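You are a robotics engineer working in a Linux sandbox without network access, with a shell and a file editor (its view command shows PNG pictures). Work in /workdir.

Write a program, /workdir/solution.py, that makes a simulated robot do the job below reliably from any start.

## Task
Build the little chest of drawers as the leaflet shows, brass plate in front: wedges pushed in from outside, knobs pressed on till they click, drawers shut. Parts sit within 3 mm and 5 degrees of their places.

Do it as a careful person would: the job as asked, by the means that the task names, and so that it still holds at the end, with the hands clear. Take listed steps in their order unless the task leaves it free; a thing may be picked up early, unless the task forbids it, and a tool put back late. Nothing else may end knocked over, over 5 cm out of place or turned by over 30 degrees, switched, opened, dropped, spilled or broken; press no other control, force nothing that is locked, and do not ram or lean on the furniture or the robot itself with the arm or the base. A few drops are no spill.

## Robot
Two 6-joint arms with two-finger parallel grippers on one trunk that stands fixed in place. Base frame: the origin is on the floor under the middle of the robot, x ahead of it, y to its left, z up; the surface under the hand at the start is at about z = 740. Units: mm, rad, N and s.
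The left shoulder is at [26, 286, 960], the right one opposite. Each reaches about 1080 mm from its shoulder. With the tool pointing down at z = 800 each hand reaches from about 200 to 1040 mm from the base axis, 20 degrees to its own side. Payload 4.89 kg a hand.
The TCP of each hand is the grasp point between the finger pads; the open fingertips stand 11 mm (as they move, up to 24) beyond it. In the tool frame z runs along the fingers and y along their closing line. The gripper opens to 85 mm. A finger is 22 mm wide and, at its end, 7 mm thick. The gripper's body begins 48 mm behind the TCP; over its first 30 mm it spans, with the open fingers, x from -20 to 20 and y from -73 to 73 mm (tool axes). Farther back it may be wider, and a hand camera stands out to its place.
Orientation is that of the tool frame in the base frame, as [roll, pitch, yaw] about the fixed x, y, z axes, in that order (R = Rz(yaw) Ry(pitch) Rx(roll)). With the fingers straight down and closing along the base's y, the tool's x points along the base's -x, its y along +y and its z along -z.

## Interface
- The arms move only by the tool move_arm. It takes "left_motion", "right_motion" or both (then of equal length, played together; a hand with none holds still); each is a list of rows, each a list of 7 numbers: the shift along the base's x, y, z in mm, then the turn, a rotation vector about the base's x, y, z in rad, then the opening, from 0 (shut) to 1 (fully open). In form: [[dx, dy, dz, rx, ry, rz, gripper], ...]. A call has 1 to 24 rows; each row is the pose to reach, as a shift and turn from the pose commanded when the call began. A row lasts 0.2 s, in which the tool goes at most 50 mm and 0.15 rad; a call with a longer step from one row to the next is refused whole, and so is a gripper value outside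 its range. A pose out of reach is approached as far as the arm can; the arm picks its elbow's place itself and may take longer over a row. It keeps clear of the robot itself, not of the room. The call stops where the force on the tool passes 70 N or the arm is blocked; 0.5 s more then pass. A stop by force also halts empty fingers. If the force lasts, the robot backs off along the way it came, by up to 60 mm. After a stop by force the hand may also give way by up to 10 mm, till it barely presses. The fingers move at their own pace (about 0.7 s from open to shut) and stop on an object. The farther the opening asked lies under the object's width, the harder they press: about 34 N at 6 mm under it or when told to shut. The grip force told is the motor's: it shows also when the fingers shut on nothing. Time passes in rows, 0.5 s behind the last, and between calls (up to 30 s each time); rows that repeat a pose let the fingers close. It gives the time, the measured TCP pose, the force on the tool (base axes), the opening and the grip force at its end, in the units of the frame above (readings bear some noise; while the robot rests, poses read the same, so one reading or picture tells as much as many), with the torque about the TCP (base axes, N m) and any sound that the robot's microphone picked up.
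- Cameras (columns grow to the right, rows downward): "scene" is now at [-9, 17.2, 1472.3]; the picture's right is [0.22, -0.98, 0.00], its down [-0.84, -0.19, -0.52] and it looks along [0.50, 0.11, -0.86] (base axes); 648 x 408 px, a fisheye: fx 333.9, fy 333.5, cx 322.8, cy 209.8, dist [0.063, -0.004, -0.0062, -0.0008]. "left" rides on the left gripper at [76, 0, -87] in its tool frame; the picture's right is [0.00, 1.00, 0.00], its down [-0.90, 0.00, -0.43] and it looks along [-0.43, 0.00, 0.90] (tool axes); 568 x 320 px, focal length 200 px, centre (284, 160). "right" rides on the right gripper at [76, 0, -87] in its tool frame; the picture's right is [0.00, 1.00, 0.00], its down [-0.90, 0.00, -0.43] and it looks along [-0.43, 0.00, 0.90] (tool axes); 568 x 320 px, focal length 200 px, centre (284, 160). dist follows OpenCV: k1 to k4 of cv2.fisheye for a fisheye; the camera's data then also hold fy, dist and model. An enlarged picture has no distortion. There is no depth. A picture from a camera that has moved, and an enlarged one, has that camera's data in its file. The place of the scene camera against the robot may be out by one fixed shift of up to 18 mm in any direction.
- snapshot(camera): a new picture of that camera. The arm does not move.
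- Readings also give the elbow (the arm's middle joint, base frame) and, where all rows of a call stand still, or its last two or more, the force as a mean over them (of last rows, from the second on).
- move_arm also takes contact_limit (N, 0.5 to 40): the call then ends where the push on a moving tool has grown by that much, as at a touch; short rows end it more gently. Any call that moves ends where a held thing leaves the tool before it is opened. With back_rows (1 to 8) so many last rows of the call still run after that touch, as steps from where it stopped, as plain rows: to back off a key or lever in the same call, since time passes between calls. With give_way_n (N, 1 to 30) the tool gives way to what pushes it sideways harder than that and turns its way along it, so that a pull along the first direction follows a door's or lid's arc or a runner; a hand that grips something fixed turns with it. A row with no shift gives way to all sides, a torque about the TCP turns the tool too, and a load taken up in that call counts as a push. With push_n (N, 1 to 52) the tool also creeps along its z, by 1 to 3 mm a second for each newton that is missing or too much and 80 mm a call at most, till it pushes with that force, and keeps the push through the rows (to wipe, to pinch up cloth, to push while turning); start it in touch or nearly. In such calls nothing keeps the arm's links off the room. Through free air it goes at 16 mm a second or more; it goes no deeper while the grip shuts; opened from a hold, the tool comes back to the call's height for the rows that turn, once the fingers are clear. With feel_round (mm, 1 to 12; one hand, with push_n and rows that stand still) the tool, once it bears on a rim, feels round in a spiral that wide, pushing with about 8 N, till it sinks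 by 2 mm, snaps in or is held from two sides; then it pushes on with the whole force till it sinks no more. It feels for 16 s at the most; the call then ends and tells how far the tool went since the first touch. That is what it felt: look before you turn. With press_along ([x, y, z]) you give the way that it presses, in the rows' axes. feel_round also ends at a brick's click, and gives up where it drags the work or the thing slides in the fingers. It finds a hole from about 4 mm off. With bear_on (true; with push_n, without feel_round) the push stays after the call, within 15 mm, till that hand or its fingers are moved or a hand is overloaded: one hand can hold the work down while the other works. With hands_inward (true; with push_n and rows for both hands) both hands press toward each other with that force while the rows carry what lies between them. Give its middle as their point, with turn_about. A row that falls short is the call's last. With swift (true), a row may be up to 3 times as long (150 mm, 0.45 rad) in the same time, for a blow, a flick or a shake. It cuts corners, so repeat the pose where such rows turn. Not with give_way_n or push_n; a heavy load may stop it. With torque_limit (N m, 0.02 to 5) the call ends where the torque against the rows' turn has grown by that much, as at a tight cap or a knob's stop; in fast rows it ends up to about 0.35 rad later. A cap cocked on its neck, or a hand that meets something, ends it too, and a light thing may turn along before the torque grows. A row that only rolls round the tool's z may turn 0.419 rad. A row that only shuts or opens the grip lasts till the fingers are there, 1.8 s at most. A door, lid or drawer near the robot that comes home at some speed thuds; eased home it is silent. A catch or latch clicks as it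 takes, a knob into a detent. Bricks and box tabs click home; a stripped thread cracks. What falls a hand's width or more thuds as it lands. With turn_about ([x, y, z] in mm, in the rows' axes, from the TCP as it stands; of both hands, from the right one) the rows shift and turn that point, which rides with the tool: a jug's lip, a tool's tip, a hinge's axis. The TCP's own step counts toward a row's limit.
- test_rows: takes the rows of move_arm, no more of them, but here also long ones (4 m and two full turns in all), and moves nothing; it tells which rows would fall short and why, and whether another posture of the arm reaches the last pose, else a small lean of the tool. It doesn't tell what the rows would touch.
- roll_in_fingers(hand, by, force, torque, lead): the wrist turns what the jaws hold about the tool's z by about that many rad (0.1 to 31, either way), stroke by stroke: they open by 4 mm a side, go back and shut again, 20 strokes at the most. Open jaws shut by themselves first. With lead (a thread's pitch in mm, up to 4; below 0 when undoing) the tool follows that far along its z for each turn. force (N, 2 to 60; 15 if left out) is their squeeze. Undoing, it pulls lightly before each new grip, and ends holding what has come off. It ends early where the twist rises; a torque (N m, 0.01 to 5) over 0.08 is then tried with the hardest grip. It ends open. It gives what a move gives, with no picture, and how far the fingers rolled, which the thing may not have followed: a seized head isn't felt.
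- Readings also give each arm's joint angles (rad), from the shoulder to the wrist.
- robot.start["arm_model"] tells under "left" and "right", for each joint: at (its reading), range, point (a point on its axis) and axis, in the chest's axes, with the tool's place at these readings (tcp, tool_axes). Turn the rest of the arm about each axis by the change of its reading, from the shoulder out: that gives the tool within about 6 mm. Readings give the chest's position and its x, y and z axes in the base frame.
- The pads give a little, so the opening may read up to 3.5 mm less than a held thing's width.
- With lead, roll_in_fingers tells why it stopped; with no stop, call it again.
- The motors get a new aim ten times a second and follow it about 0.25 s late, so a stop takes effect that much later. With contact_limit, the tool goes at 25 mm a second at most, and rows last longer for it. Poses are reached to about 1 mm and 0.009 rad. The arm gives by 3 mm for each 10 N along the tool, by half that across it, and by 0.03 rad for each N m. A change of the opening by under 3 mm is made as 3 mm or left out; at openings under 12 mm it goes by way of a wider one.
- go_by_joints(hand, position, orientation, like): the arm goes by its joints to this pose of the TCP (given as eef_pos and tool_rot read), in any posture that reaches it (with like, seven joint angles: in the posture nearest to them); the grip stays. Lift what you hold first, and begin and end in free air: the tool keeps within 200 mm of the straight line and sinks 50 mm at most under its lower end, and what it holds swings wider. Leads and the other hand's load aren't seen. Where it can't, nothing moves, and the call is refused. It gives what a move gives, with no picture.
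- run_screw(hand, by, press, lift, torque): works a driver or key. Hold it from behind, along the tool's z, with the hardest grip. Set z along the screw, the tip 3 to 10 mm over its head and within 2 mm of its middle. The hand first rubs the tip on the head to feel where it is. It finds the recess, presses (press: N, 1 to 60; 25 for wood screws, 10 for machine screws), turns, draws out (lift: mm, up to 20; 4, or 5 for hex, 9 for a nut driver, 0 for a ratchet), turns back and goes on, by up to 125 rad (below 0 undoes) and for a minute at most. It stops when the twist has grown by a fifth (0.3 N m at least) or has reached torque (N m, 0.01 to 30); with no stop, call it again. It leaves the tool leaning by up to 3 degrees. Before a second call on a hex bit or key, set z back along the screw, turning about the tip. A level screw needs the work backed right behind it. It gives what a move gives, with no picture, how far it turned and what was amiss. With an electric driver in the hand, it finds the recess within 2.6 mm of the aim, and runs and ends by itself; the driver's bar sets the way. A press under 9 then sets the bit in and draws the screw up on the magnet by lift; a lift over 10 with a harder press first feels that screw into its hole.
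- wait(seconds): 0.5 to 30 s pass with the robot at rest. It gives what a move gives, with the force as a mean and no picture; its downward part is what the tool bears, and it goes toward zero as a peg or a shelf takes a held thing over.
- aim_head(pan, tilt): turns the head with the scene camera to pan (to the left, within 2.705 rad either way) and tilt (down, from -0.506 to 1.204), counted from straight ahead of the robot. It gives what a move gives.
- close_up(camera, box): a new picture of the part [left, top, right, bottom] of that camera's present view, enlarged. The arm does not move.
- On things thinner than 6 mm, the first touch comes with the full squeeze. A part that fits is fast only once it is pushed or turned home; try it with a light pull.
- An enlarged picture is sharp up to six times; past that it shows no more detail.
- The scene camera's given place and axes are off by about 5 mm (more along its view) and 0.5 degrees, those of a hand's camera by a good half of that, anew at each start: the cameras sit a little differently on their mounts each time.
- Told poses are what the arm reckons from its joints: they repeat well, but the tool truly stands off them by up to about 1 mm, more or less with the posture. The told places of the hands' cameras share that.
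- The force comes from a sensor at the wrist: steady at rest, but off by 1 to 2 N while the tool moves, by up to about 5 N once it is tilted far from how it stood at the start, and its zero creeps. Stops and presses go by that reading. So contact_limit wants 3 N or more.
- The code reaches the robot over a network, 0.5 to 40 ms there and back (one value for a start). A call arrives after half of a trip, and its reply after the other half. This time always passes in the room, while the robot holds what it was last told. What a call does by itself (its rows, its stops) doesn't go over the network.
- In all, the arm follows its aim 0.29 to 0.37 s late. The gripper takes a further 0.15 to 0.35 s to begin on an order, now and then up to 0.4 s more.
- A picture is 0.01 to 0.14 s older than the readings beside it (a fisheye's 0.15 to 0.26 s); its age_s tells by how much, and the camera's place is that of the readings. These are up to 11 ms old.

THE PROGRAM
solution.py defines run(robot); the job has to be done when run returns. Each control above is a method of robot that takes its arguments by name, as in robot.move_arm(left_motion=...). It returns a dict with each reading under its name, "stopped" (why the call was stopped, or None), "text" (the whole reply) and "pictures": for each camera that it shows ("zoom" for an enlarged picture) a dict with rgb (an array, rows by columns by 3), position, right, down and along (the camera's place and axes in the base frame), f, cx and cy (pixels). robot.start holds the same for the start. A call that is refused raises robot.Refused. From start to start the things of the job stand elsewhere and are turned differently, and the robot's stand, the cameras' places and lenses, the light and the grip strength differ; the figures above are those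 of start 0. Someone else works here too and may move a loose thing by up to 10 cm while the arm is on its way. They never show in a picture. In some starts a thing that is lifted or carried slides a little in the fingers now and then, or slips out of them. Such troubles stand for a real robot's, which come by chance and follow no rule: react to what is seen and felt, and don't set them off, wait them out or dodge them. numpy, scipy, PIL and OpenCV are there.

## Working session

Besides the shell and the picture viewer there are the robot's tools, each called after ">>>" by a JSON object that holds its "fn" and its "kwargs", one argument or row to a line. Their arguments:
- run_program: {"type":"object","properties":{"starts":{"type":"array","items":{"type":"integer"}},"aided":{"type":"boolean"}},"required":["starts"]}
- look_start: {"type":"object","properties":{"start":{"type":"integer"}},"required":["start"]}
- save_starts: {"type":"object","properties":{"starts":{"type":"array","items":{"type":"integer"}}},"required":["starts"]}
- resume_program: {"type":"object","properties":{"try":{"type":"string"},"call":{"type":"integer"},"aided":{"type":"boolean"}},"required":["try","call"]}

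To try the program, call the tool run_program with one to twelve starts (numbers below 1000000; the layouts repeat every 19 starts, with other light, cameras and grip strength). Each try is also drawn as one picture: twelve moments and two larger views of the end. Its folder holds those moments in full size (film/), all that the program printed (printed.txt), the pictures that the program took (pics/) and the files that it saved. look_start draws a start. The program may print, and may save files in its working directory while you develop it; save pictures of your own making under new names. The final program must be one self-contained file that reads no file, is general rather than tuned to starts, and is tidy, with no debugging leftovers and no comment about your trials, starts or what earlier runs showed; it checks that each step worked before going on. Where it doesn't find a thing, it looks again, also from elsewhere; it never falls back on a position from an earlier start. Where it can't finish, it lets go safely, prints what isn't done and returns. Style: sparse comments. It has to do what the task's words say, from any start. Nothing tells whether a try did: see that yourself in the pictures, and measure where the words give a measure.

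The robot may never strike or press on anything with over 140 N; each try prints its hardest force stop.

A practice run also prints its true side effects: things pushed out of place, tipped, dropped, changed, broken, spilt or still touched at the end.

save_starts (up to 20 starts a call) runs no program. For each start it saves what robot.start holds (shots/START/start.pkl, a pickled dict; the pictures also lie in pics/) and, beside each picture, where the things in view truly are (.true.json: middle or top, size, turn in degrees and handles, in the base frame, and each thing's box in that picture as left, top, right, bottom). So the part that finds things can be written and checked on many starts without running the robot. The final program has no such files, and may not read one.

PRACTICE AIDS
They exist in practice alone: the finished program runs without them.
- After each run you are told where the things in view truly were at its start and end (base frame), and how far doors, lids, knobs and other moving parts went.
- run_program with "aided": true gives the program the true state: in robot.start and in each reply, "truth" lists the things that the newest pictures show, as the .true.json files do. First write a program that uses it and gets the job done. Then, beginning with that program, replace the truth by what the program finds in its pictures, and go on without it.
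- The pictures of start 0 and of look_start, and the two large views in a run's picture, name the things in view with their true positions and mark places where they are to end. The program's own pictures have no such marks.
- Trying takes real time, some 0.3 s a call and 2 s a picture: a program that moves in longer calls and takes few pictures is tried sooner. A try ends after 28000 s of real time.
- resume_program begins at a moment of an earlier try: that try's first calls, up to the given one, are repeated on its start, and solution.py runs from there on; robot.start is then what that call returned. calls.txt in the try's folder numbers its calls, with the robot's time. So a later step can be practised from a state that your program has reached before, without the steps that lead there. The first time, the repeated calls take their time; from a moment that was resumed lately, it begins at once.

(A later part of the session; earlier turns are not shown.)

```bash
cd /workdir && ls runs | tail -30 && wc -l src/*.py solution.py
```

```text
018_start35
019_start38
019_start42
019_start46
019_start54
020_start58
020_start59
020_start60
020_start62
020_start63
020_start64
020_start66
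020_start67
020_start68
020_start69
020_start71
020_start75
021_start71
022_start76
022_start78
022_start80
022_start81
022_start84
022_start86
022_start87
022_start88
022_start89
022_start90
022_start91
022_start92
    87 src/a_base.py
   103 src/a_dev.py
   138 src/b_shapes.py
    80 src/c_parts.py
   225 src/d_vision.py
   318 src/e_find.py
   168 src/f_arm.py
   198 src/g_hand.py
   168 src/h_grasp.py
   462 src/i_crew.py
   271 src/j_job.py
  2218 solution.py
  4436 total
```

```bash
cd /workdir && cat src/a_base.py src/a_dev.py src/b_shapes.py src/c_parts.py
```

```text
"""Builds the little chest of drawers: plinth, sides, partition, back, cover, wedges, shelves, drawers, knobs."""
import collections
import contextlib
import copy
import functools
import itertools

import cv2
import numpy as np
from scipy import fft
from scipy.optimize import least_squares
from scipy.spatial import ConvexHull
from scipy.spatial.distance import cdist
from scipy.spatial.transform import Rotation

X, Y, Z = np.eye(3)
TABLE = 740.0
rad = np.radians


class Failed(Exception):
    """A step that did not work."""


# ---------------------------------------------------------------- poses (4 x 4, mm)

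def shift(x=0.0, y=0.0, z=0.0):
    pose = np.eye(4)
    pose[:3, 3] = x, y, z
    return pose


def turn(axis, degrees):
    pose = np.eye(4)
    pose[:3, :3] = Rotation.from_rotvec(np.asarray(axis, float) * rad(degrees)).as_matrix()
    return pose


def inv(pose):
    back = np.eye(4)
    back[:3, :3] = pose[:3, :3].T
    back[:3, 3] = -pose[:3, :3].T @ pose[:3, 3]
    return back


def place(pose, points):
    return np.asarray(points, float) @ pose[:3, :3].T + pose[:3, 3]


def moved(pose, step):
    """The pose after a shift and a turn about its own origin, both in base axes."""
    new = pose.copy()
    new[:3, :3] = Rotation.from_rotvec(step[3:]).as_matrix() @ pose[:3, :3]
    new[:3, 3] += step[:3]
    return new


def step_between(a, b):
    return np.r_[b[:3, 3] - a[:3, 3], Rotation.from_matrix(b[:3, :3] @ a[:3, :3].T).as_rotvec()]


def gap_between(a, b):
    """Distance in mm and angle in degrees."""
    step = step_between(a, b)
    return np.linalg.norm(step[:3]), np.degrees(np.linalg.norm(step[3:]))


def raised(pose, height):
    return shift(z=height) @ pose


def heading_of(vector):
    return np.degrees(np.arctan2(vector[1], vector[0]))


def wrapped(degrees, period=360.0):
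    return (degrees + period / 2) % period - period / 2


def unit(vectors):
    return vectors / np.maximum(np.linalg.norm(vectors, axis=-1, keepdims=True), 1e-9)


def pointing(heading=0.0, tilt=0.0):
    """Tool turn: fingers down, leaning by tilt towards the heading, the camera behind them."""
    return turn(Z, heading) @ turn(Y, 180 - tilt)



import pickle, time, os, sys, re, traceback
NOTES = True
RESUME = None
LOG = 'log.txt'
CALLS = [0]
np.set_printoptions(precision=2, suppress=True, linewidth=200)
T0 = time.time()


def note(*words):
    if NOTES:
        with open(LOG, 'a') as file:
            print(*[round(float(w), 2) if isinstance(w, (float, np.floating)) else w for w in words], file=file, flush=True)


def count_call():
    CALLS[0] += 1


def heard(reply):
    for line in reply['text'].split('\n'):
        if re.search('sound|heard|click|thud|crack', line):
            note('  HEARD', CALLS[0], line[:150])
    if reply['stopped'] and 'as much as was asked' not in reply['stopped']:
        note('  STOPPED', CALLS[0], reply['stopped'][:200])


def truly(reply, name):
    things = reply.get('truth') or []
    things = things['things'] if isinstance(things, dict) else things
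    base = [t for t in things if t['name'] == 'chest plinth']
    if base and name == 'close_up':
        back = inv(shift(*base[0]['centre']) @ turn(Z, base[0]['yaw']) @ shift(z=9))
        note('      TRUE', base[0]['centre'], base[0]['yaw'], *[f"{t['name'].replace('chest ', '')[:6]}{place(back, t['centre']).round(1).tolist()}" for t in things
                              if t is not base[0] and np.linalg.norm(place(back, t['centre'])[:2]) < 110])


def trace(job, trouble):
    where = ' < '.join(f'{f.name}:{f.lineno}' for f in reversed(traceback.extract_tb(trouble.__traceback__)[1:]))
    note('SETBACK at call', CALLS[0], type(trouble).__name__, trouble, '|', where)


def show(name, view, items):
    os.makedirs('seen', exist_ok=True)
    scale = 2 if view.size[0] < 700 else 1
    im = cv2.resize((255 * (view.rgb / 255.) ** .75).astype(np.uint8), None, fx=scale, fy=scale, interpolation=cv2.INTER_CUBIC)
    for k, (shape, pose) in enumerate(items):
        if view.shows(place(pose, shape.corners), border=-100).any():
            px = visible_edges(view, shape, pose, [o for j, o in enumerate(items) if j != k])[0]
            for u, v in px:
                cv2.circle(im, (int((u * scale - .5) * 16), int((v * scale - .5) * 16)), 12, [(0, 255, 255), (255, 255, 0), (255, 0, 255), (0, 255, 0)][k % 4], -1, cv2.LINE_AA, 4)
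    with open(f"seen/{CALLS[0]:04d}_{name.replace(' ', '_')}.pkl", 'wb') as file:
        pickle.dump((view.pose, [pose for _, pose in items]), file)
    cv2.putText(im, f'{CALLS[0]} {name}', (8, 30), 0, 1, (255, 255, 255), 2)
    cv2.imwrite(f"seen/{CALLS[0]:04d}_{name.replace(' ', '_')}.jpg", im[..., ::-1], [1, 80])


class Saver(pickle.Pickler):
    def persistent_id(self, obj):
        if obj is self.robot:
            return 'robot',
        if isinstance(obj, Group):
            return 'chest',
        if isinstance(obj, Shape):
            return 'shape', [k for k in SHAPES if SHAPES[k] is obj][0]
        if isinstance(obj, Hold):
            return 'hold', *[(k, v.index(obj)) for k, v in HOLDS.items() if obj in v][0]
        if isinstance(obj, Colours):
            return 'none',
        if isinstance(obj, np.ndarray) and obj.dtype == np.float32 and obj.size > 1e5:
            return 'none',
        if isinstance(obj, type) and globals().get(obj.__name__) is obj:
            return 'class', obj.__name__


class Loader(pickle.Unpickler):
    def persistent_load(self, key):
        return {'robot': lambda: self.robot, 'chest': lambda: None, 'shape': lambda k: SHAPES[k], 'none': lambda: None,
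                'hold': lambda k, i: HOLDS[k][i], 'class': lambda k: globals()[k]}[key[0]](*key[1:])


def checkpoint(job):
    note(f'== call {CALLS[0]} clock {job.link.readings["clock"]} real {time.time() - T0:.0f} cpu {time.process_time():.0f}:', job.steps[0][0])
    with open(f'state{CALLS[0]}.pkl', 'wb') as file:
        saver = Saver(file)
        saver.robot = job.link.robot
        saver.dump((vars(job), CALLS[0]))


def load_job(path, robot=None):
    loader = Loader(open(path, 'rb'))
    loader.robot = robot
    job = Job.__new__(Job)
    state, CALLS[0] = loader.load()
    vars(job).update(state)
    job.steps = PLACES[len(PLACES) - len(job.steps):]
    if len(job.scene.built) > 1:
        job.scene.chest_shape = job.chest.shape = Group(job.scene.built)
    view = job.head.view
    view.colours = Colours(view, table_tint(view.rgb))
    return job

# ---------------------------------------------------------------- shapes

def box(x, y, z):
    return np.array(list(itertools.product(x, y, z)), float)


def both(half):
    return -half, half


def hull(*corners):
    return np.vstack(corners)


def ring(radius, z, count=16):
    angles = np.arange(count) * 2 * np.pi / count
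    return np.c_[radius * np.cos(angles), radius * np.sin(angles), np.full(count, z)]


def cut(size, *holes):
    """A box less some boxes, as a list of boxes."""
    pieces = [np.array(size, float)]
    for hole in np.array(holes, float):
        kept = []
        for piece in pieces:
            if (hole[:, 0] >= piece[:, 1]).any() or (hole[:, 1] <= piece[:, 0]).any():
                kept.append(piece)
                continue
            for axis, end in itertools.product((2, 1, 0), (0, 1)):
                if piece[axis, 0] < hole[axis, end] < piece[axis, 1]:
                    slab = piece.copy()
                    slab[axis, 1 - end] = piece[axis, end] = hole[axis, end]
                    kept.append(slab)
        pieces = kept
    return [box(*piece) for piece in pieces]


class Body:
    """A union of convex solids."""

    def __init__(self, solids):
        self._measure(solids)
        planes = [np.unique(ConvexHull(solid).equations.round(6), axis=0) for solid in solids]
        most = max(map(len, planes))
        self.planes = np.array([p[np.arange(most) % len(p)] for p in planes])
        self.pieces = [(own, solid.min(0)[:, None], solid.max(0)[:, None]) for own, solid in zip(planes, solids)]

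    def _measure(self, solids):
        self.solids = solids
        self.corners = np.vstack(solids)
        self.middle = (self.corners.min(0) + self.corners.max(0)) / 2
        self.radius = np.linalg.norm(self.corners - self.middle, axis=1).max()

    def depth(self, points):
        """How far inside the points lie; below zero they are at least that far outside."""
        return -(self.planes[..., :3] @ points.T + self.planes[..., 3:]).max(1).min(0)

    def gap_to(self, points, enough):
        """How near the points (one a column) come, told up to the gap that is enough."""
        for planes, low, high in self.pieces:
            near = points[:, ((points > low - enough) & (points < high + enough)).all(0)]
            if near.size:
                enough = min(enough, (planes[:, :3] @ near + planes[:, 3:]).max(0).min())
            if enough < 0:
                break
        return enough

    def hides(self, points, eye, margin=-0.005):
        """Which of the points the body, grown by the margin, hides from the eye."""
        hidden = np.linalg.norm(np.cross(unit(points - eye), self.middle - eye), axis=1) < self.radius + 2 * abs(margin)
        start = self.planes[..., :3] @ points[hidden].T + self.planes[..., 3:] - margin
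        rate = self.planes[..., :3] @ (eye - points[hidden]).T
        rate[np.abs(rate) < 1e-9] = 1e-9
        crossing = -start / rate
        enter = np.where(rate < 0, crossing, 0).max(1)
        leave = np.where(rate > 0, crossing, 1).min(1)
        hidden[hidden] = (np.maximum(enter, 0) < np.minimum(leave, 1)).any(0)
        return hidden


class Shape(Body):
    """A body with points sampled along its edges and over its faces."""

    def __init__(self, solids, spacing=2.0):
        super().__init__(solids)
        hulls = [ConvexHull(solid) for solid in solids]
        self._sample_edges(hulls, spacing)
        self._sample_faces(hulls, 2.5 * spacing)
        self.cloud = np.vstack([self.points[::2], self.skin])

    def _sample_edges(self, hulls, spacing):
        found = []
        for h in hulls:
            for face, others in enumerate(h.neighbors):
                for other in others[others > face]:
                    n1, n2 = h.equations[[face, other], :3]
                    if n1 @ n2 < 0.9999:
                        a, b = h.points[np.intersect1d(h.simplices[face], h.simplices[other])]
                        count = max(1, round(1.4 * (np.linalg.norm(b - a) / spacing) ** 0.8))
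                        found += [(a + (b - a) * (i + 0.5) / count, unit(b - a), n1, n2) for i in range(count)]
        points, along, n1, n2 = np.array(found).transpose(1, 0, 2)
        angles = (np.arange(24) + 0.5) * np.pi / 12
        around = np.cos(angles)[:, None, None] * n1 + np.sin(angles)[:, None, None] * np.cross(along, n1)
        filled = np.mean([self.depth(points + 0.05 * side + 0.01 * along) > -1e-4 for side in around], axis=0)
        keep = np.flatnonzero((np.abs(filled - 0.5) > 0.02) & (filled < 0.98))
        keep = keep[np.unique(points[keep].round(1), axis=0, return_index=True)[1]]
        self.points, self.along, self.n1, self.n2 = points[keep], along[keep], n1[keep], n2[keep]
        self.soft = np.abs(filled[keep] - 0.5) < 0.1

    def _sample_faces(self, hulls, spacing):
        triangles = np.vstack([h.points[h.simplices] for h in hulls])
        normals = np.vstack([h.equations[:, :3] for h in hulls])
        areas = np.linalg.norm(np.cross(*(triangles[:, 1:] - triangles[:, :1]).transpose(1, 0, 2)), axis=1) / 2
        random = np.random.default_rng(0)
        chosen = random.choice(len(areas), int(areas.sum() / spacing ** 2) + 20, p=areas / areas.sum())
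        points = np.einsum('nk,nkd->nd', random.dirichlet(np.ones(3), len(chosen)), triangles[chosen])
        self.skin = points[self.depth(points + 0.1 * normals[chosen]) < 0]


class Group(Body):
    """Several shapes at fixed poses to each other."""

    def __init__(self, members):
        self._measure([place(pose, solid) for shape, pose in members for solid in shape.solids])
        self.members = [(shape, inv(pose)) for shape, pose in members]
        for name in ('points', 'skin', 'cloud'):
            setattr(self, name, np.vstack([place(pose, getattr(shape, name)) for shape, pose in members]))
        for name in ('along', 'n1', 'n2'):
            setattr(self, name, np.vstack([getattr(shape, name) @ pose[:3, :3].T for shape, pose in members]))
        self.soft = np.concatenate([shape.soft for shape, _ in members])
        self.cloud = self.cloud[np.unique(self.cloud // 3, axis=0, return_index=True)[1]]

    def hides(self, points, eye, margin=-0.005):
        hidden = np.zeros(len(points), bool)
        for shape, back in self.members:
            hidden[~hidden] = shape.hides(place(back, points[~hidden]), place(back, eye), margin)
        return hidden

# ---------------------------------------------------------------- the parts
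# Axes as in the finished chest: x to the right, y to the back, z up, from the middle of the plinth's top.

HEIGHT = 82.0
SHOULDER = 1.0
SHELF_LEVEL = 37.45
SHELF_GROOVE = (both(50), (SHELF_LEVEL, SHELF_LEVEL + 8.7))
BACK_GROOVE = (35.0, 41.7)
KNOB_HOLE = shift(0, -40, 18.3) @ turn(X, 90)


def tenon(half):
    return hull(box(both(6), both(half), (-11.8, SHOULDER)), box(both(4.8), both(half - 1.2), (-13,)))


def side_solids(inward):
    groove = sorted((2.5 * inward, 7 * inward))
    return (cut((both(6), both(46), (SHOULDER, HEIGHT)), (groove, *SHELF_GROOVE), (groove, BACK_GROOVE, (-1, 90)))
            + cut((both(6), both(18), (HEIGHT, 112)), (both(7), both(4.3), (94.1, 103.1)))
            + [hull(box(both(6), both(18), (112,)), box(both(4), both(16), (115,))), tenon(25)])


SOLIDS = {
    'plinth': cut((both(92), both(56), (-18, 0)), ((-70.3, -57.7), both(25.3), (-15, 1)), ((57.7, 70.3), both(25.3), (-15, 1)),
                  (both(6.3), (-26.3, 14.3), (-15, 1)), (both(62), BACK_GROOVE, (-4, 1))),
    'left side': side_solids(1),
    'right side': side_solids(-1),
    'partition': cut((both(6), both(40), (SHOULDER, HEIGHT)), ((2.5, 7), *SHELF_GROOVE), ((-7, -2.5), *SHELF_GROOVE)) + [tenon(20)],
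    'back': [hull(box(both(61), both(3), (-2.8, 81)), box(both(59.8), both(1.8), (-4,)))],
    'cover': cut((both(96), both(56), (0, 12)), ((-70.4, -57.6), both(18.4), (-1, 13)), ((57.6, 70.4), both(18.4), (-1, 13)))
    + [hull(box(both(26), both(8), (12, 29.4)), box(both(20), both(8), (34,)))],
    'wedge': [box((-21.9, -8.1), both(6.9), (0, 13.9)),
              hull(box((-8.1,), both(4), (0, 8.55)), box((17.6,), both(4), (0, 6.75)), box((22,), both(2.6), (1.1, 5.5)))],
    'shelf': [hull(box(both(29.15), both(38.7), (0, 8)), box(both(27.9), both(40), (1.25, 6.75)))],
    'drawer': cut((both(25.45), (-40, 38), (0, 35.9)), (both(21.5), (-28, 35.2), (4.2, 40)))
    + [hull(box(both(25.45), (38,), (0, 35.9)), box(both(24.4), (40,), (1, 34.9))),
       place(KNOB_HOLE, hull(ring(3.3, -1), ring(3.3, 0.1)))],
    'knob': [hull(ring(2, -8), ring(3, -6), ring(3, 0)), hull(ring(5.5, 0), ring(4.5, 5.5)),
             hull(ring(4.5, 5.5), ring(7.5, 8.6), ring(7.5, 16.5), ring(5, 18))],
    'rack': cut((both(85), (-50, 100), (-22, 0)), ((-66.7, -53.3), both(25.7), (-14, 1)), ((53.3, 66.7), both(25.7), (-14, 1)),
                (both(6.7), both(20.7), (-14, 1)), (both(62.5), (78.3, 85.7), (-16, 1))),
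    'knob block': [box(both(34), both(34), (-18, 0))],
    'leaflet': [hull(box(both(210), (0, 3), (0,)), box(both(210), (139, 142), (265,))), box(both(210), (1, 193), (0, 2))],
}
SPACING = {'wedge': 0.8, 'knob': 0.7, 'drawer': 1.5, 'leaflet': 6.0}
SHAPES = {kind: Shape(solids, SPACING.get(kind, 2.0)) for kind, solids in SOLIDS.items()}
SHAPES['knob'].soft |= SHAPES['knob'].points[:, 2] < 16  # its lower ridges show only as outline

# Where each part belongs, in the order of the leaflet, and the way along which it goes in.
PLACES = [
    ('left side', shift(-64), -Z), ('right side', shift(64), -Z), ('partition', shift(y=-6), -Z),
    ('back', shift(y=38.35), -Z), ('cover', shift(z=HEIGHT), -Z),
    ('wedge', shift(-62.2, 0, HEIGHT + 12), X), ('wedge', shift(62.2, 0, HEIGHT + 12) @ turn(Z, 180), -X),
    *(('shelf', shift(x, -6, SHELF_LEVEL), Y) for x in both(32)),
    *(('drawer', shift(x, -5, z), Y) for z in (SHELF_LEVEL + 8, 0) for x in both(32)),
    *(('knob', shift(x, -5, z) @ KNOB_HOLE, Y) for z in (0, SHELF_LEVEL + 8) for x in both(32)),
]
IN_RACK = {'left side': shift(-60), 'right side': shift(60), 'partition': shift(), 'back': shift(0, 82, -12)}
IN_BLOCK = [shift(x, y) for x in both(19) for y in both(19)]
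SEATS = {'rack': list(IN_RACK.items()), 'knob block': [('knob', seat) for seat in IN_BLOCK]}
PERIOD = {'cover': 180, 'shelf': 180, 'knob block': 90}
COLOUR = {'plinth': 'dark', 'cover': 'dark', 'knob': 'dark', 'left side': 'red', 'right side': 'red', 'partition': 'red',
          'shelf': 'red', 'back': 'pale', 'wedge': 'pale', 'drawer': 'pale', 'rack': 'blond', 'knob block': 'blond',
          'leaflet': 'white'}

# The turns in which a part may lie on the table, the usual one first.
LEVEL, ON_FACES = np.eye(4), [turn(Y, 90), turn(Y, -90)]
RESTS = {
    'left side': ON_FACES, 'right side': ON_FACES, 'partition': ON_FACES[:1], 'back': [turn(X, 90)],
    'wedge': [LEVEL, turn(X, 90), turn(X, -90), turn(X, 180), turn(Y, -90)],
    'drawer': [LEVEL, *ON_FACES, turn(X, 90), turn(X, -90), turn(X, 180)],
    'knob': [turn(X, 90), turn(X, 77), turn(X, 180)],
}


def resting(shape, rest, level=TABLE):
    """The shape turned so, lying at that level with its middle over the origin."""
    middle = place(rest, shape.middle)
    return shift(-middle[0], -middle[1], level - place(rest, shape.corners)[:, 2].min()) @ rest
```

```bash
cd /workdir && cat src/d_vision.py
```

```text
# ---------------------------------------------------------------- seeing

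class View:
    """An undistorted picture and the pose of its camera (x right, y down, z along)."""

    def __init__(self, picture, correction=np.eye(4)):
        self.rgb = np.asarray(picture['rgb'])
        self.f, self.centre = picture['f'], np.array([picture['cx'], picture['cy']])
        self.size = np.array(self.rgb.shape[1::-1])
        self.told = camera_pose(picture)
        self.pose = self.told @ correction
        self.tone = cv2.GaussianBlur(self.rgb.astype(np.float32), (0, 0), 0.7)
        self.blockers = []

    @property
    def eye(self):
        return self.pose[:3, 3]

    def project(self, points):
        local = (points - self.eye) @ self.pose[:3, :3]
        return self.centre + self.f * local[..., :2] / np.maximum(local[..., 2:], 1.0)

    def rays(self, pixels):
        flat = (np.asarray(pixels, float) - self.centre) / self.f
        return np.concatenate([flat, np.ones_like(flat[..., :1])], -1) @ self.pose[:3, :3].T

    def on_plane(self, pixels, height):
        rays = self.rays(pixels)
        return self.eye + rays * (height - self.eye[2]) / np.minimum(rays[..., 2:], -1e-3)

    def pixel_size(self, point):
        return max((point - self.eye) @ self.pose[:3, 2], 30.0) / self.f

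    def shows(self, points, others=(), border=3):
        pixels = self.project(points)
        seen = ((pixels > border) & (pixels < self.size - border)).all(1)
        for shape, pose, margin in [(*other, -0.005) for other in others] + self.blockers:
            if seen.any():
                back = inv(pose)
                seen[seen] = ~shape.hides(place(back, points[seen]), place(back, self.eye), margin)
        return seen

    def sample(self, image, pixels):
        where = (pixels - 0.5).astype(np.float32)
        return cv2.remap(image, where[..., 0], where[..., 1], cv2.INTER_LINEAR, borderMode=cv2.BORDER_REPLICATE)


def camera_pose(picture):
    pose = shift(*picture['position'])
    pose[:3, :3] = Rotation.from_matrix(np.array([picture[k] for k in ('right', 'down', 'along')]).T).as_matrix()
    return pose


def visible_edges(view, shape, pose, others=()):
    """Edge points in sight: their pixels, their normals in the picture, and how a step of the pose shifts them."""
    eye = place(inv(pose), view.eye)
    sight = unit(eye - shape.points)
    outline = (sight * shape.n1).sum(1) * (sight * shape.n2).sum(1) < 0
    keep = np.flatnonzero((outline | ~shape.soft) & (np.abs((sight * shape.along).sum(1)) < 0.97))
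    keep = keep[view.shows(place(pose, shape.points[keep]), [(shape, pose), *others])]
    points = place(pose, shape.points[keep])
    pixels = view.project(points)
    along = unit(view.project(points + 0.1 * shape.along[keep] @ pose[:3, :3].T) - pixels)
    normals, local = along[:, ::-1] * [1, -1], (points - view.eye) @ view.pose[:3, :3]
    slope = (np.c_[normals, -(normals * local[:, :2]).sum(1) / local[:, 2]] * view.f / local[:, 2:]) @ view.pose[:3, :3].T
    return pixels, normals, np.c_[slope, np.cross(points - pose[:3, 3], slope)]


def edge_slopes(view, shape, pose, others):
    """How the edge points that the view would show shift with the shape's pose, turns counted at its radius."""
    return visible_edges(view, shape, pose, others)[2] / np.repeat([1, shape.radius], 3)


def doubt_left(slopes):
    return np.trace(np.linalg.inv(slopes.T @ slopes + 0.1 * np.eye(6)))


class EdgeScan:
    """Contrast across a shape's edges in one view."""
    STEP = 0.5

    def __init__(self, view, shape, pose, others, spread):
        pixels, normals, self.jacobian = visible_edges(view, shape, pose, others)
        self.count = len(pixels)
        if not self.count:
            return
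        self.reach = int(np.clip(np.linalg.norm(self.jacobian @ spread, axis=1).max() + 4, 5, 70) / self.STEP)
        self.offsets = np.arange(-self.reach, self.reach + 1) * self.STEP
        lines = pixels[:, None] + normals[:, None] * (np.arange(-self.reach - 2, self.reach + 3) * self.STEP)[:, None]
        aside = normals[:, None, ::-1] * [1, -1]
        tones = np.mean([view.sample(view.tone, lines + k * aside) for k in (-2, -1, 0, 1, 2)], axis=0)
        rise = tones[:, 4:] - tones[:, :-4]
        self.contrast = np.linalg.norm(rise, axis=2)
        relative = ((rise / (tones[:, :-4] + rise / 2 + 25)) ** 2).sum(2)
        self.strength = relative / (relative + 0.12 ** 2)

    def score(self, steps, blur):
        """Summed edge strength after each of the steps."""
        stride = 1 + self.count // 200
        merit = cv2.GaussianBlur(self.strength[::stride], (0, 1), max(blur / self.STEP, 0.5))
        columns = (steps @ self.jacobian[::stride].T / self.STEP + self.reach).astype(np.float32)
        rows = np.broadcast_to(np.arange(len(merit), dtype=np.float32), columns.shape)
        return stride * cv2.remap(merit, columns, rows, cv2.INTER_NEAREST, borderMode=cv2.BORDER_REPLICATE).sum(1)

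    def nearest(self, step, width):
        """For each point the offset and weight of the edge that best explains it after the step."""
        left, mid, right = self.contrast[:, :-2], self.contrast[:, 1:-1], self.contrast[:, 2:]
        peak = (mid > left) & (mid >= right)
        offsets = self.offsets[1:-1] + self.STEP * 0.5 * (right - left) / np.maximum(2 * mid - left - right, 1e-6) * peak
        miss = offsets - (self.jacobian @ step)[:, None]
        weight = peak * self.strength[:, 1:-1] * np.exp(-0.5 * (miss / width) ** 2)
        best = np.arange(self.count), weight.argmax(1)
        return offsets[best], weight[best]


def leeway(shifts, turns, frame=np.eye(4), lever=np.zeros(3)):
    """Columns: how far a pose at the lever's end may be off along (mm) and about (degrees) the frame's axes."""
    axes = frame[:3, :3]
    return np.block([[axes * shifts, np.cross((axes * rad(turns)).T, lever).T], [np.zeros((3, 3)), axes * rad(turns)]])


CLOSE = leeway((2.5, 2.5, 2.5), (1, 1, 1))


class Fit:
    """The pose, near a guess, at which a shape's edges lie on those in the views."""

    def __init__(self, views, shape, guess, spread, others=(), search=True):
        self.pose, self.match, self.count, self.information = guess, 0.0, 0, np.zeros((6, 6))
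        used = np.zeros(6)
        for stage in range(0 if search else 1, 3):
            scans = [EdgeScan(view, shape, self.pose, others, spread * (stage == 0)) for view in views]
            scans = [scan for scan in scans if scan.count]
            self.count = sum(scan.count for scan in scans)
            if self.count < 8:
                self.match = 0.0
                return
            change = self._search(scans, spread) if stage == 0 else np.zeros(6)
            change = self._settle(scans, spread, used, change, (1.5, 1.0, 0.7)[stage])
            used += change
            self.pose = moved(self.pose, spread @ change)
        self.match = np.concatenate([scan.nearest(spread @ change, 1.0)[1] for scan in scans]).mean()

    @staticmethod
    def _search(scans, spread):
        random = np.random.default_rng(0)
        swing = np.median(np.concatenate([np.linalg.norm(scan.jacobian @ spread, axis=1) for scan in scans]))
        best = np.zeros((1, 6))
        for scale, count in ((1.0, 4000), (0.3, 2000), (0.12, 1000), (0.05, 600)):
            tries = best[random.integers(len(best), size=count)] + scale * random.uniform(-1, 1, (count, 6))
            tries = np.vstack([best, np.clip(tries, -1.1, 1.1)])
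            scores = sum(scan.score(tries @ spread.T, max(0.12 * scale * swing, 0.5)) for scan in scans)
            best = tries[np.argsort(-scores * (1 - 0.01 * (tries ** 2).sum(1)))[:12]]
        return best[0]

    def _settle(self, scans, spread, used, change, width):
        jacobian = np.vstack([scan.jacobian for scan in scans])
        slopes = jacobian @ spread
        for _ in range(4):
            offsets, weights = map(np.concatenate, zip(*(scan.nearest(spread @ change, width) for scan in scans)))
            weights = weights * 0.5
            change = np.linalg.solve(slopes.T @ (slopes * weights[:, None]) + 4 * np.eye(6),
                                     slopes.T @ (weights * offsets) - 4 * used)
        self.information = jacobian.T @ (jacobian * weights[:, None])
        return change


def calibrated(sightings, doubt, height):
    """The camera's offset from its told pose that makes several fits of one resting part agree.

    Returns that offset, the part's pose and the worst disagreement left. Sightings are (view, fit) pairs."""
    start = flattened(sightings[0][1].pose)
    start[2, 3] = sightings[0][1].pose[2, 3]

    def misses(change):
        offset, pose = moved(np.eye(4), change[:6]), moved(start, np.r_[change[6:9], 0, 0, change[9]])
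        rows = [change[:6] / doubt, [(pose[2, 3] - height) / 0.3]]
        for view, fit in sightings:
            expected = view.pose @ inv(view.told @ offset) @ pose
            noise = np.linalg.inv(fit.information + 1e-3 * np.eye(6)) + np.diag([0.2] * 3 + [0.001] * 3) ** 2
            rows.append(np.linalg.solve(np.linalg.cholesky(noise), step_between(fit.pose, expected)))
        return np.concatenate(rows)

    change = least_squares(misses, np.zeros(10), x_scale=[1, 1, 1, 0.003, 0.003, 0.003, 1, 1, 1, 0.01]).x
    return moved(np.eye(4), change[:6]), moved(start, np.r_[change[6:9], 0, 0, change[9]]), np.abs(misses(change)).max()


def reconciled(views, fits, guesses, spreads):
    """Poses of a part and of the chest that best explain their fits, keyed like these by (view, thing).

    All that view 1 shows may be off by one small step. The chest counts less, since its parts have play."""
    links, discord = {}, leeway((1.5, 1.5, 1.5), (0.4, 0.4, 0.4))
    for view, thing in itertools.product((0, 1), repeat=2):
        lever = np.eye(6)
        lever[:3, 3:] = np.cross(guesses[thing][:3, 3] - guesses[0][:3, 3], np.eye(3))
        links[view, thing] = np.hstack([spread * (i == thing) for i, spread in enumerate(spreads)] + [view * lever @ discord])
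    normal, pull = 4 * np.eye(18), np.zeros(18)
    for (view, thing), fit in fits.items():
        weight = links[view, thing].T @ fit.information * views[view].pixel_size(guesses[0][:3, 3]) ** 2 * (4.0, 1.5)[thing]
        normal += weight @ links[view, thing]
        pull += weight @ step_between(guesses[thing], fit.pose)
    change = np.linalg.solve(normal, pull)
    return {key: moved(guesses[key[1]], link @ change) for key, link in links.items()}


def flattened(pose):
    return shift(*pose[:3, 3]) @ turn(Z, heading_of(pose[:3, 0]))


def stitched(pictures, f=900.0):
    """One picture from several enlargements of the same camera's view."""
    spans = [(np.array([(0, 0), p['rgb'].shape[1::-1]]) - (p['cx'], p['cy'])) * f / p['f'] for p in pictures]
    low, high = np.min(spans, axis=(0, 1)), np.max(spans, axis=(0, 1))
    width, height = (high - low).astype(int)
    total, weight = np.zeros((height, width, 3), np.float32), np.full((height, width, 1), 1e-6, np.float32)
    for picture, span in zip(pictures, spans):
        scale = f / picture['f']
        warp = np.c_[np.eye(2) * scale, span[0] - low + (scale - 1) / 2]
        rows, columns = (np.minimum(np.arange(n), np.arange(n)[::-1]) for n in picture['rgb'].shape[:2])
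        fade = cv2.warpAffine(np.minimum.outer(rows, columns).astype(np.float32), warp, (width, height))[..., None]
        total += fade * cv2.warpAffine(picture['rgb'], warp, (width, height), borderMode=cv2.BORDER_REPLICATE)
        weight += fade
    return {**pictures[0], 'rgb': (total / weight).astype(np.uint8), 'f': f, 'cx': -low[0], 'cy': -low[1]}
```

```bash
cd /workdir && cat src/e_find.py
```

```text
# ---------------------------------------------------------------- finding

# Per colour: middle and spread of log(red/green), log(blue/green) against the table's, and the range of brightness.
TINTS = {'green': ((0.0, 0.0), (0.08, 0.12), (-1.2, 0.6)), 'dark': ((0.49, -0.08), (0.1, 0.12), (-1.5, -0.05)),
         'red': ((0.7, -0.26), (0.1, 0.14), (-1.4, 0.5)), 'pale': ((0.28, -0.05), (0.09, 0.12), (-0.6, 1.2)),
         'blond': ((0.35, -0.16), (0.08, 0.1), (-0.7, 0.8)), 'white': ((0.24, 0.06), (0.12, 0.14), (-0.3, 1.5)),
         'black': ((0.3, 0.0), (0.3, 0.3), (-9.0, -1.0))}
WOOD = ('dark', 'red', 'pale', 'blond')


def tint_of(rgb):
    red, green, blue = np.log(cv2.GaussianBlur(rgb.astype(np.float32), (0, 0), 1.0) + 6).transpose(2, 0, 1)
    return np.dstack([red - green, blue - green, green])


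def table_tint(rgb):
    tints = tint_of(rgb)[::3, ::3].reshape(-1, 3)
    tints = tints[(tints[:, 1] < 0.1) & (tints[:, 2] > 3)]
    return np.median(tints[tints[:, 0] < np.percentile(tints[:, 0], 3) + 0.08], axis=0)


class Colours(dict):
    """For each colour, how well each pixel of a view has it."""

    def __init__(self, view, reference):
        super().__init__()
        self.tints = tint_of(view.rgb) - reference.astype(np.float32)

    def __missing__(self, name):
        if isinstance(name, tuple):
            self[name] = np.max([self[one] for one in name], axis=0)
        else:
            middle, spread, (least, most) = TINTS[name]
            off = (((self.tints[..., :2] - np.float32(middle)) / np.float32(spread)) ** 2).sum(2)
            self[name] = 1 / (1 + (off / 2.5) ** 2) * ((self.tints[..., 2] > least) & (self.tints[..., 2] < most))
        return self[name]


def outline(view, shape, pose, size, origin=(0, 0), scale=1.0):
    mask = np.zeros(size, np.uint8)
    for solid in shape.solids:
        corners = ((view.project(place(pose, solid)) - origin) * scale - 0.5).clip(-5000, 5000)
        cv2.fillConvexPoly(mask, cv2.convexHull(np.rint(corners * 16).astype(np.int32)), 1, shift=4)
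    return mask


def patches(view, mask, shape, rests, period):
    """Poses at which the shape's outline fits a patch of the mask, with their scores, best first."""
    rows, columns = np.nonzero(mask[::3, ::3] > 0.5)
    found = []
    for rest in rests:
        height = place(rest, shape.middle)[2]
        spots = view.on_plane(np.c_[columns, rows] * 3.0, height)
        cells, counts = np.unique(np.round(spots[:, :2] / (1.2 * shape.radius)), axis=0, return_counts=True)
        for cell, count in sorted(zip(cells, counts), key=lambda pair: -pair[1])[:40]:
            spot = np.r_[cell * 1.2 * shape.radius, height]
            scale = min(20 * view.pixel_size(spot) / shape.radius, 1.5)
            if count * (3 * scale) ** 2 < 25 or np.hypot(*spot[:2]) > 1300:
                continue
            centre = view.project(spot)
            warp = np.c_[np.eye(2) * 2 * scale, 96 - (centre - 0.5) * 2 * scale - 0.5]
            patch = cv2.resize(cv2.warpAffine(mask, warp, (192, 192)), (96, 96), interpolation=cv2.INTER_AREA)
            spectrum, best = fft.rfft2(patch), []
            for heading in range(0, period, 12):
                pose = shift(*spot[:2]) @ turn(Z, heading) @ rest
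                inside = outline(view, shape, pose, (60, 60), centre - 30 / scale, scale).astype(np.float32)
                around = cv2.dilate(inside, np.ones((5, 5))) - inside
                stencil = inside / max(inside.sum(), 1) - 0.7 * around / max(around.sum(), 1)
                _, score, _, at = cv2.minMaxLoc(fft.irfft2(spectrum * fft.rfft2(stencil, (96, 96)).conj())[:37, :37])
                best.append((score, shift(*(view.on_plane(centre + (np.array(at) - 18) / scale, height) - spot)) @ pose))
            found += [one for i, one in enumerate(best) if best[i - 1][0] <= one[0] > best[(i + 1) % len(best)][0]]
    distinct = []
    for score, pose in sorted(found, key=lambda one: -one[0])[:80]:
        gaps = (gap_between(pose, other) for _, other in distinct)
        if score > 0.3 and not any(distance < 0.3 * shape.radius and angle < 20 for distance, angle in gaps):
            distinct.append((score, pose))
    return distinct


class Table:
    """The table top as a rectangle; its frame has x along the front edge and y away from the robot."""

    def __init__(self, view):
        mask = cv2.morphologyEx((view.colours['green'] > 0.5).astype(np.uint8), cv2.MORPH_OPEN, np.ones((7, 7)))
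        edges = cv2.findContours(mask, cv2.RETR_EXTERNAL, cv2.CHAIN_APPROX_SIMPLE)[0]
        edge = np.vstack([one for one in edges if cv2.contourArea(one) > 0.03 * mask.sum()])
        corners = view.on_plane(cv2.approxPolyDP(cv2.convexHull(edge), 4, True)[:, 0], TABLE)
        sides = (np.roll(corners, 1, axis=0) - corners) @ [1, 1j, 0]
        heading = np.degrees(np.angle((sides ** 4 / np.abs(sides) ** 2).sum())) / 4
        self.pose = shift(z=TABLE) @ turn(Z, wrapped(heading + 112, 90) - 112)
        local = place(inv(self.pose), corners)[:, :2]
        self.low, self.high = local.min(0), local.max(0)

    def margin(self, points):
        """How far inside the table's edges the points lie."""
        local = place(inv(self.pose), points)[..., :2]
        return np.minimum(local - self.low, self.high - local).min(-1)

    def in_view(self, view):
        corners = place(self.pose, box(*np.c_[self.low, self.high], (0,)))
        steps = np.linspace(0, 1, 60)[:, None, None, None]
        points = (corners * steps + corners[:, None] * (1 - steps)).reshape(-1, 3)
        points = points[(points - view.eye) @ view.pose[:3, 2] > 30]
        mask = np.zeros(view.size[::-1], np.uint8)
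        if len(points):
            cv2.fillConvexPoly(mask, cv2.convexHull(view.project(points).astype(np.int32)), 1)
        return mask


class Thing:
    """Its pixel tells where the head saw it; it is sure once a hand has seen it there."""

    def __init__(self, kind, pose, shape=None):
        self.kind, self.pose, self.shape = kind, pose, shape or SHAPES[kind]
        self.pixel, self.sure = None, False

    @property
    def middle(self):
        return place(self.pose, self.shape.middle)

    @property
    def spins(self):
        """Whether it looks the same however it is turned about the vertical."""
        return self.kind == 'knob' and abs(self.pose[2, 2]) > 0.9

    def rockings(self):
        """Its pose, or both of those in which a knob may lie there, the nearer one first."""
        if self.kind != 'knob' or self.spins:
            return [self.pose]
        axis, pitch = unit(np.cross(self.pose[:3, 2], Z)), np.degrees(np.arcsin(self.pose[2, 2]))
        level = place(self.pose, self.shape.corners)[:, 2].min()
        return [shift(*self.middle[:2]) @ resting(self.shape, turn(axis, angle) @ self.pose, level if level > TABLE + 10 else TABLE)
                for angle in sorted((-pitch, 13 - pitch), key=abs)]


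class Scene:
    """What is known of the table and the things on it."""

    def __init__(self, table=None):
        self.table, self.things = table, []
        self.wanted = collections.Counter(['leaflet', 'plinth', 'rack', 'knob block'] + [kind for kind, _, _ in PLACES])
        self.built, self.mirages = [(SHAPES['plinth'], LEVEL)], []
        self.chest_shape = SHAPES['plinth']

    def all(self, kind):
        return [thing for thing in self.things if thing.kind == kind]

    def missing(self, kind):
        return self.wanted[kind] - len(self.all(kind))

    def besides(self, *things):
        return [(thing.shape, thing.pose) for thing in self.things if thing not in things]

    def add(self, thing):
        self.things.append(thing)
        self.wanted[thing.kind] += 1

    def remove(self, thing):
        self.things.remove(thing)
        self.wanted[thing.kind] -= 1

    def seats(self, kind):
        return [holder.pose @ seat for holder in self.things for rider, seat in SEATS.get(holder.kind, []) if rider == kind]

    def riders(self, thing):
        """The parts that stand in the thing, if it is the rack or the block."""
        return [part for kind, seat in SEATS.get(thing.kind, []) for part in self.all(kind)
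                if gap_between(part.pose, thing.pose @ seat)[0] < 10]

    def move(self, thing, pose):
        for part in self.riders(thing):
            part.pose = pose @ inv(thing.pose) @ part.pose
        thing.pose = pose

    def build_in(self, thing, slot):
        self.remove(thing)
        self.built.append((thing.shape, slot))
        self.chest_shape = self.all('plinth')[0].shape = Group(self.built)

    def in_sight(self, view, thing):
        points = place(thing.pose, thing.shape.skin[::1 + len(thing.shape.skin) // 100])
        return view.shows(points, self.besides(thing)).mean()

    def sureness(self, view, thing, fit, others=None):
        """Edge match times the share of the thing's face that has its colour."""
        kind, shape = thing.kind, thing.shape
        points = place(fit.pose, shape.skin[::1 + len(shape.skin) // 300])
        points = points[view.shows(points, self.besides(thing) if others is None else others)]
        if len(points) < 5:
            return 0.0
        colour = ('dark', 'black') if kind == 'knob' else COLOUR[kind] if shape is SHAPES[kind] else WOOD
        own, green = (view.sample(view.colours[name], view.project(points)[None]).mean() for name in (colour, 'green'))
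        return fit.match * min(1.0, own / 0.5) * min(1.0, 1.1 - green) ** 3

    def likely(self, view, thing, ground):
        """Whether the thing would lie on the table, amid the view's ground, and not where it was twice sought in vain."""
        inside = outline(view, thing.shape, thing.pose, ground.shape)
        width = int(np.clip(5 / view.pixel_size(thing.middle), 3, 15))
        around = cv2.dilate(inside, np.ones((4 * width + 1,) * 2, np.uint8)) > cv2.dilate(inside, np.ones((2 * width + 1,) * 2, np.uint8))
        in_vain = sum(other.kind == thing.kind and np.linalg.norm(other.middle - thing.middle) < 15
                      and other.pose[2, :3] @ thing.pose[2, :3] > 0.99 for other in self.mirages)
        return self.table.margin(thing.middle) > 10 and ground[around].sum() > 0.55 * around.sum() and in_vain < 2

    def search(self, view, kind, shape=None, count=1, rests=None, rise=2.0, upon=None):
        """Up to so many poses of the kind, on the table or upon a thing, where nothing known explains the view."""
        shape = shape or (self.chest_shape if kind == 'plinth' else SHAPES[kind])
        mask = view.colours[COLOUR[kind] if shape is SHAPES[kind] else WOOD].copy()
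        known = np.zeros(mask.shape, bool)
        for other, pose in self.besides(upon):
            known |= cv2.dilate(outline(view, other, pose, mask.shape), np.ones((3, 3))) > 0
        top = outline(view, upon.shape, upon.pose, mask.shape) if upon else np.zeros_like(known)
        mask[known | ((cv2.dilate(top, np.ones((25, 25))) if upon else self.table.in_view(view)) == 0)] = 0.3
        rests = [resting(shape, rest, upon.pose[2, 3] if upon else TABLE) for rest in rests or RESTS.get(kind, [LEVEL])]
        spots = patches(view, mask, shape, rests, PERIOD.get(kind, 360))
        ground = known | (top > 0) | (view.colours['green'] > 0.2)
        spots = [one for one in spots if self.likely(view, Thing(kind, one[1], shape), ground)]
        slack, fits = 3 + 0.08 * shape.radius, []
        for score, pose in spots[:4 + 3 * count]:
            if score > 0.7 * spots[min(2 * count, len(spots)) - 1][0]:
                fit = Fit([view], shape, pose, leeway((slack, slack, rise), (0, 0, 10)), self.besides())
                fits.append((self.sureness(view, Thing(kind, pose, shape), fit), score, fit.pose))
        found = []
        for sureness, score, pose in sorted(fits, key=lambda one: -one[0] * one[1] ** 0.5):
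            if sureness > 0.45 and all(np.linalg.norm(place(pose, shape.middle) - place(other, shape.middle))
                                       > 0.8 * shape.radius for other in found):
                found.append(pose)
        return [self.way_round(view, shape, pose) for pose in found[:count]]

    def way_round(self, view, shape, pose):
        """The pose or its half turn, whichever has more edges borne out: a side's grooves show on one face only."""
        fits = [Fit([view], shape, pose @ turn(Z, angle), leeway((2, 2, 1), (0, 0, 2)), self.besides(), False) for angle in (0, 180)]
        return max(fits, key=lambda fit: fit.count * (fit.match - 0.4)).pose

    def find_leaflet(self, view):
        """Its foot is a straight white edge along the table, with green in front and at both ends."""
        xs, ys = (np.arange(low, high, 5.0) for low, high in zip(self.table.low, self.table.high))
        ground = place(self.table.pose, np.stack(np.broadcast_arrays(xs, ys[:, None], 0), -1))
        lead = view.sample(view.colours['white'] - view.colours['green'], view.project(ground))
        across, deep = np.meshgrid(*[np.arange(-50, 51) * 5.0] * 2)
        best = -np.inf, None
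        for angle in range(-30, 31, 2):
            x, y = place(turn(Z, -angle), np.stack([across, deep, 0 * deep], -1)).transpose(2, 0, 1)[:2]
            inside = (np.abs(x) < 210) & (y > 0) & (y < 25)
            around = (np.abs(x) < 240) & (np.abs(y) < 25) & ~inside
            scores = cv2.filter2D(lead, -1, inside / inside.sum() - around / around.sum(), borderType=cv2.BORDER_CONSTANT)
            _, score, _, (column, row) = cv2.minMaxLoc(scores)
            best = max(best, (score, self.table.pose @ shift(xs[column], ys[row]) @ turn(Z, angle)), key=lambda one: one[0])
        if best[0] > 0.9:
            self.things.append(Thing('leaflet', Fit([view], SHAPES['leaflet'], best[1], leeway((25, 8, 2), (0, 0, 2))).pose))

    def refit(self, view, thing, slack):
        """The thing's pose in the view, if it is within the slack of where it was."""
        fit = Fit([view], thing.shape, thing.pose, leeway((slack, slack, 1), (0, 0, 0 if thing.spins else slack)), self.besides(thing))
        return fit.pose if self.sureness(view, thing, fit) > 0.45 else None

    def pinpoint(self, views, thing, others, slips, spread):
        """The thing's fits in those of the views that show it, round the pose that all of them bear out best."""
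        def merit(k, fit):
            return self.sureness(views[k], thing, fit, others) * (fit.count >= 25)

        guesses = [thing.pose]
        for k in views:
            fits = [Fit([views[k]], thing.shape, slip @ thing.pose, spread, others) for slip in (LEVEL, *slips)]
            guesses.append(max(fits, key=functools.partial(merit, k)).pose)
        trials = [{k: Fit([views[k]], thing.shape, guess, CLOSE, others) for k in views} for guess in guesses]
        note('   fit', thing.kind, *[np.array([merit(*one) for one in fits.items()]) for fits in trials])
        best = max(trials, key=lambda fits: sum(itertools.starmap(merit, fits.items())))
        return {k: fit for k, fit in best.items() if merit(k, fit) > 0.45}

    def touch_up(self, view, centre):
        """Takes the poses of a thing's neighbours from a close view."""
        for thing in self.things:
            if thing is not centre and thing.kind != 'leaflet' and not thing.sure and self.in_sight(view, thing) > 0.6:
                pose = self.refit(view, thing, 5)
                if pose is not None:
                    thing.pose, thing.sure = pose, True

    def review(self, view):
        """Forgets the things that the view should show and does not."""
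        for thing in list(self.things):
            if thing.kind != 'leaflet' and self.in_sight(view, thing) > 0.4:
                pose = self.refit(view, thing, 7)
                if pose is None or np.any(np.array(gap_between(pose, thing.pose)) > (6, 4)):
                    self.things.remove(thing)
                if pose is not None and thing not in self.things:
                    self.things.append(Thing(thing.kind, pose, thing.shape))

    def discover(self, view, close=False):
        """Looks for all that is missing. Only a close view can tell which way up a small part lies."""
        if self.missing('leaflet'):
            self.find_leaflet(view)
        for kind in ('plinth', 'cover', 'rack', 'knob block', 'drawer', 'shelf', *IN_RACK, 'wedge', 'knob'):
            if kind == 'rack' and self.missing(kind):
                parts = [part for part in IN_RACK if self.missing(part)]
                group = Group([(SHAPES[kind], LEVEL)] + [(SHAPES[part], IN_RACK[part]) for part in parts])
                for pose in self.search(view, kind, group):
                    self.things += [Thing(kind, pose)] + [Thing(part, pose @ IN_RACK[part]) for part in parts]
                continue
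            for seat in self.seats(kind):
                vacant = all(gap_between(seat, known.pose)[0] > 10 for known in self.all(kind))
                if self.missing(kind) > 0 and vacant and self.refit(view, Thing(kind, seat), 3) is not None:
                    self.things.append(Thing(kind, seat))
            rests = RESTS.get(kind, [LEVEL])
            tops = [holder for holder in self.things if holder.kind in SEATS and close and SHAPES[kind].radius < holder.shape.radius]
            for some, upon in [(rests, top) for top in (None, *tops)] if close else ((rests[:1], None), (rests[1:], None)):
                if some and self.missing(kind) > 0:
                    self.things += [Thing(kind, pose) for pose in self.search(view, kind, None, self.missing(kind), some, upon=upon)]
        for chest in self.all('plinth'):
            chest.shape = self.chest_shape

    def clutter(self, view):
        """Points of the table that are neither bare nor hidden by a known thing."""
        known = view.colours['green'] > 0.3
        for shape, pose in self.besides():
            known |= outline(view, shape, pose, known.shape) > 0
        rows, columns = np.nonzero(cv2.erode(self.table.in_view(view) * ~known, np.ones((25, 25)))[::12, ::12])
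        return view.on_plane(np.c_[columns, rows] * 12.0, TABLE)
```

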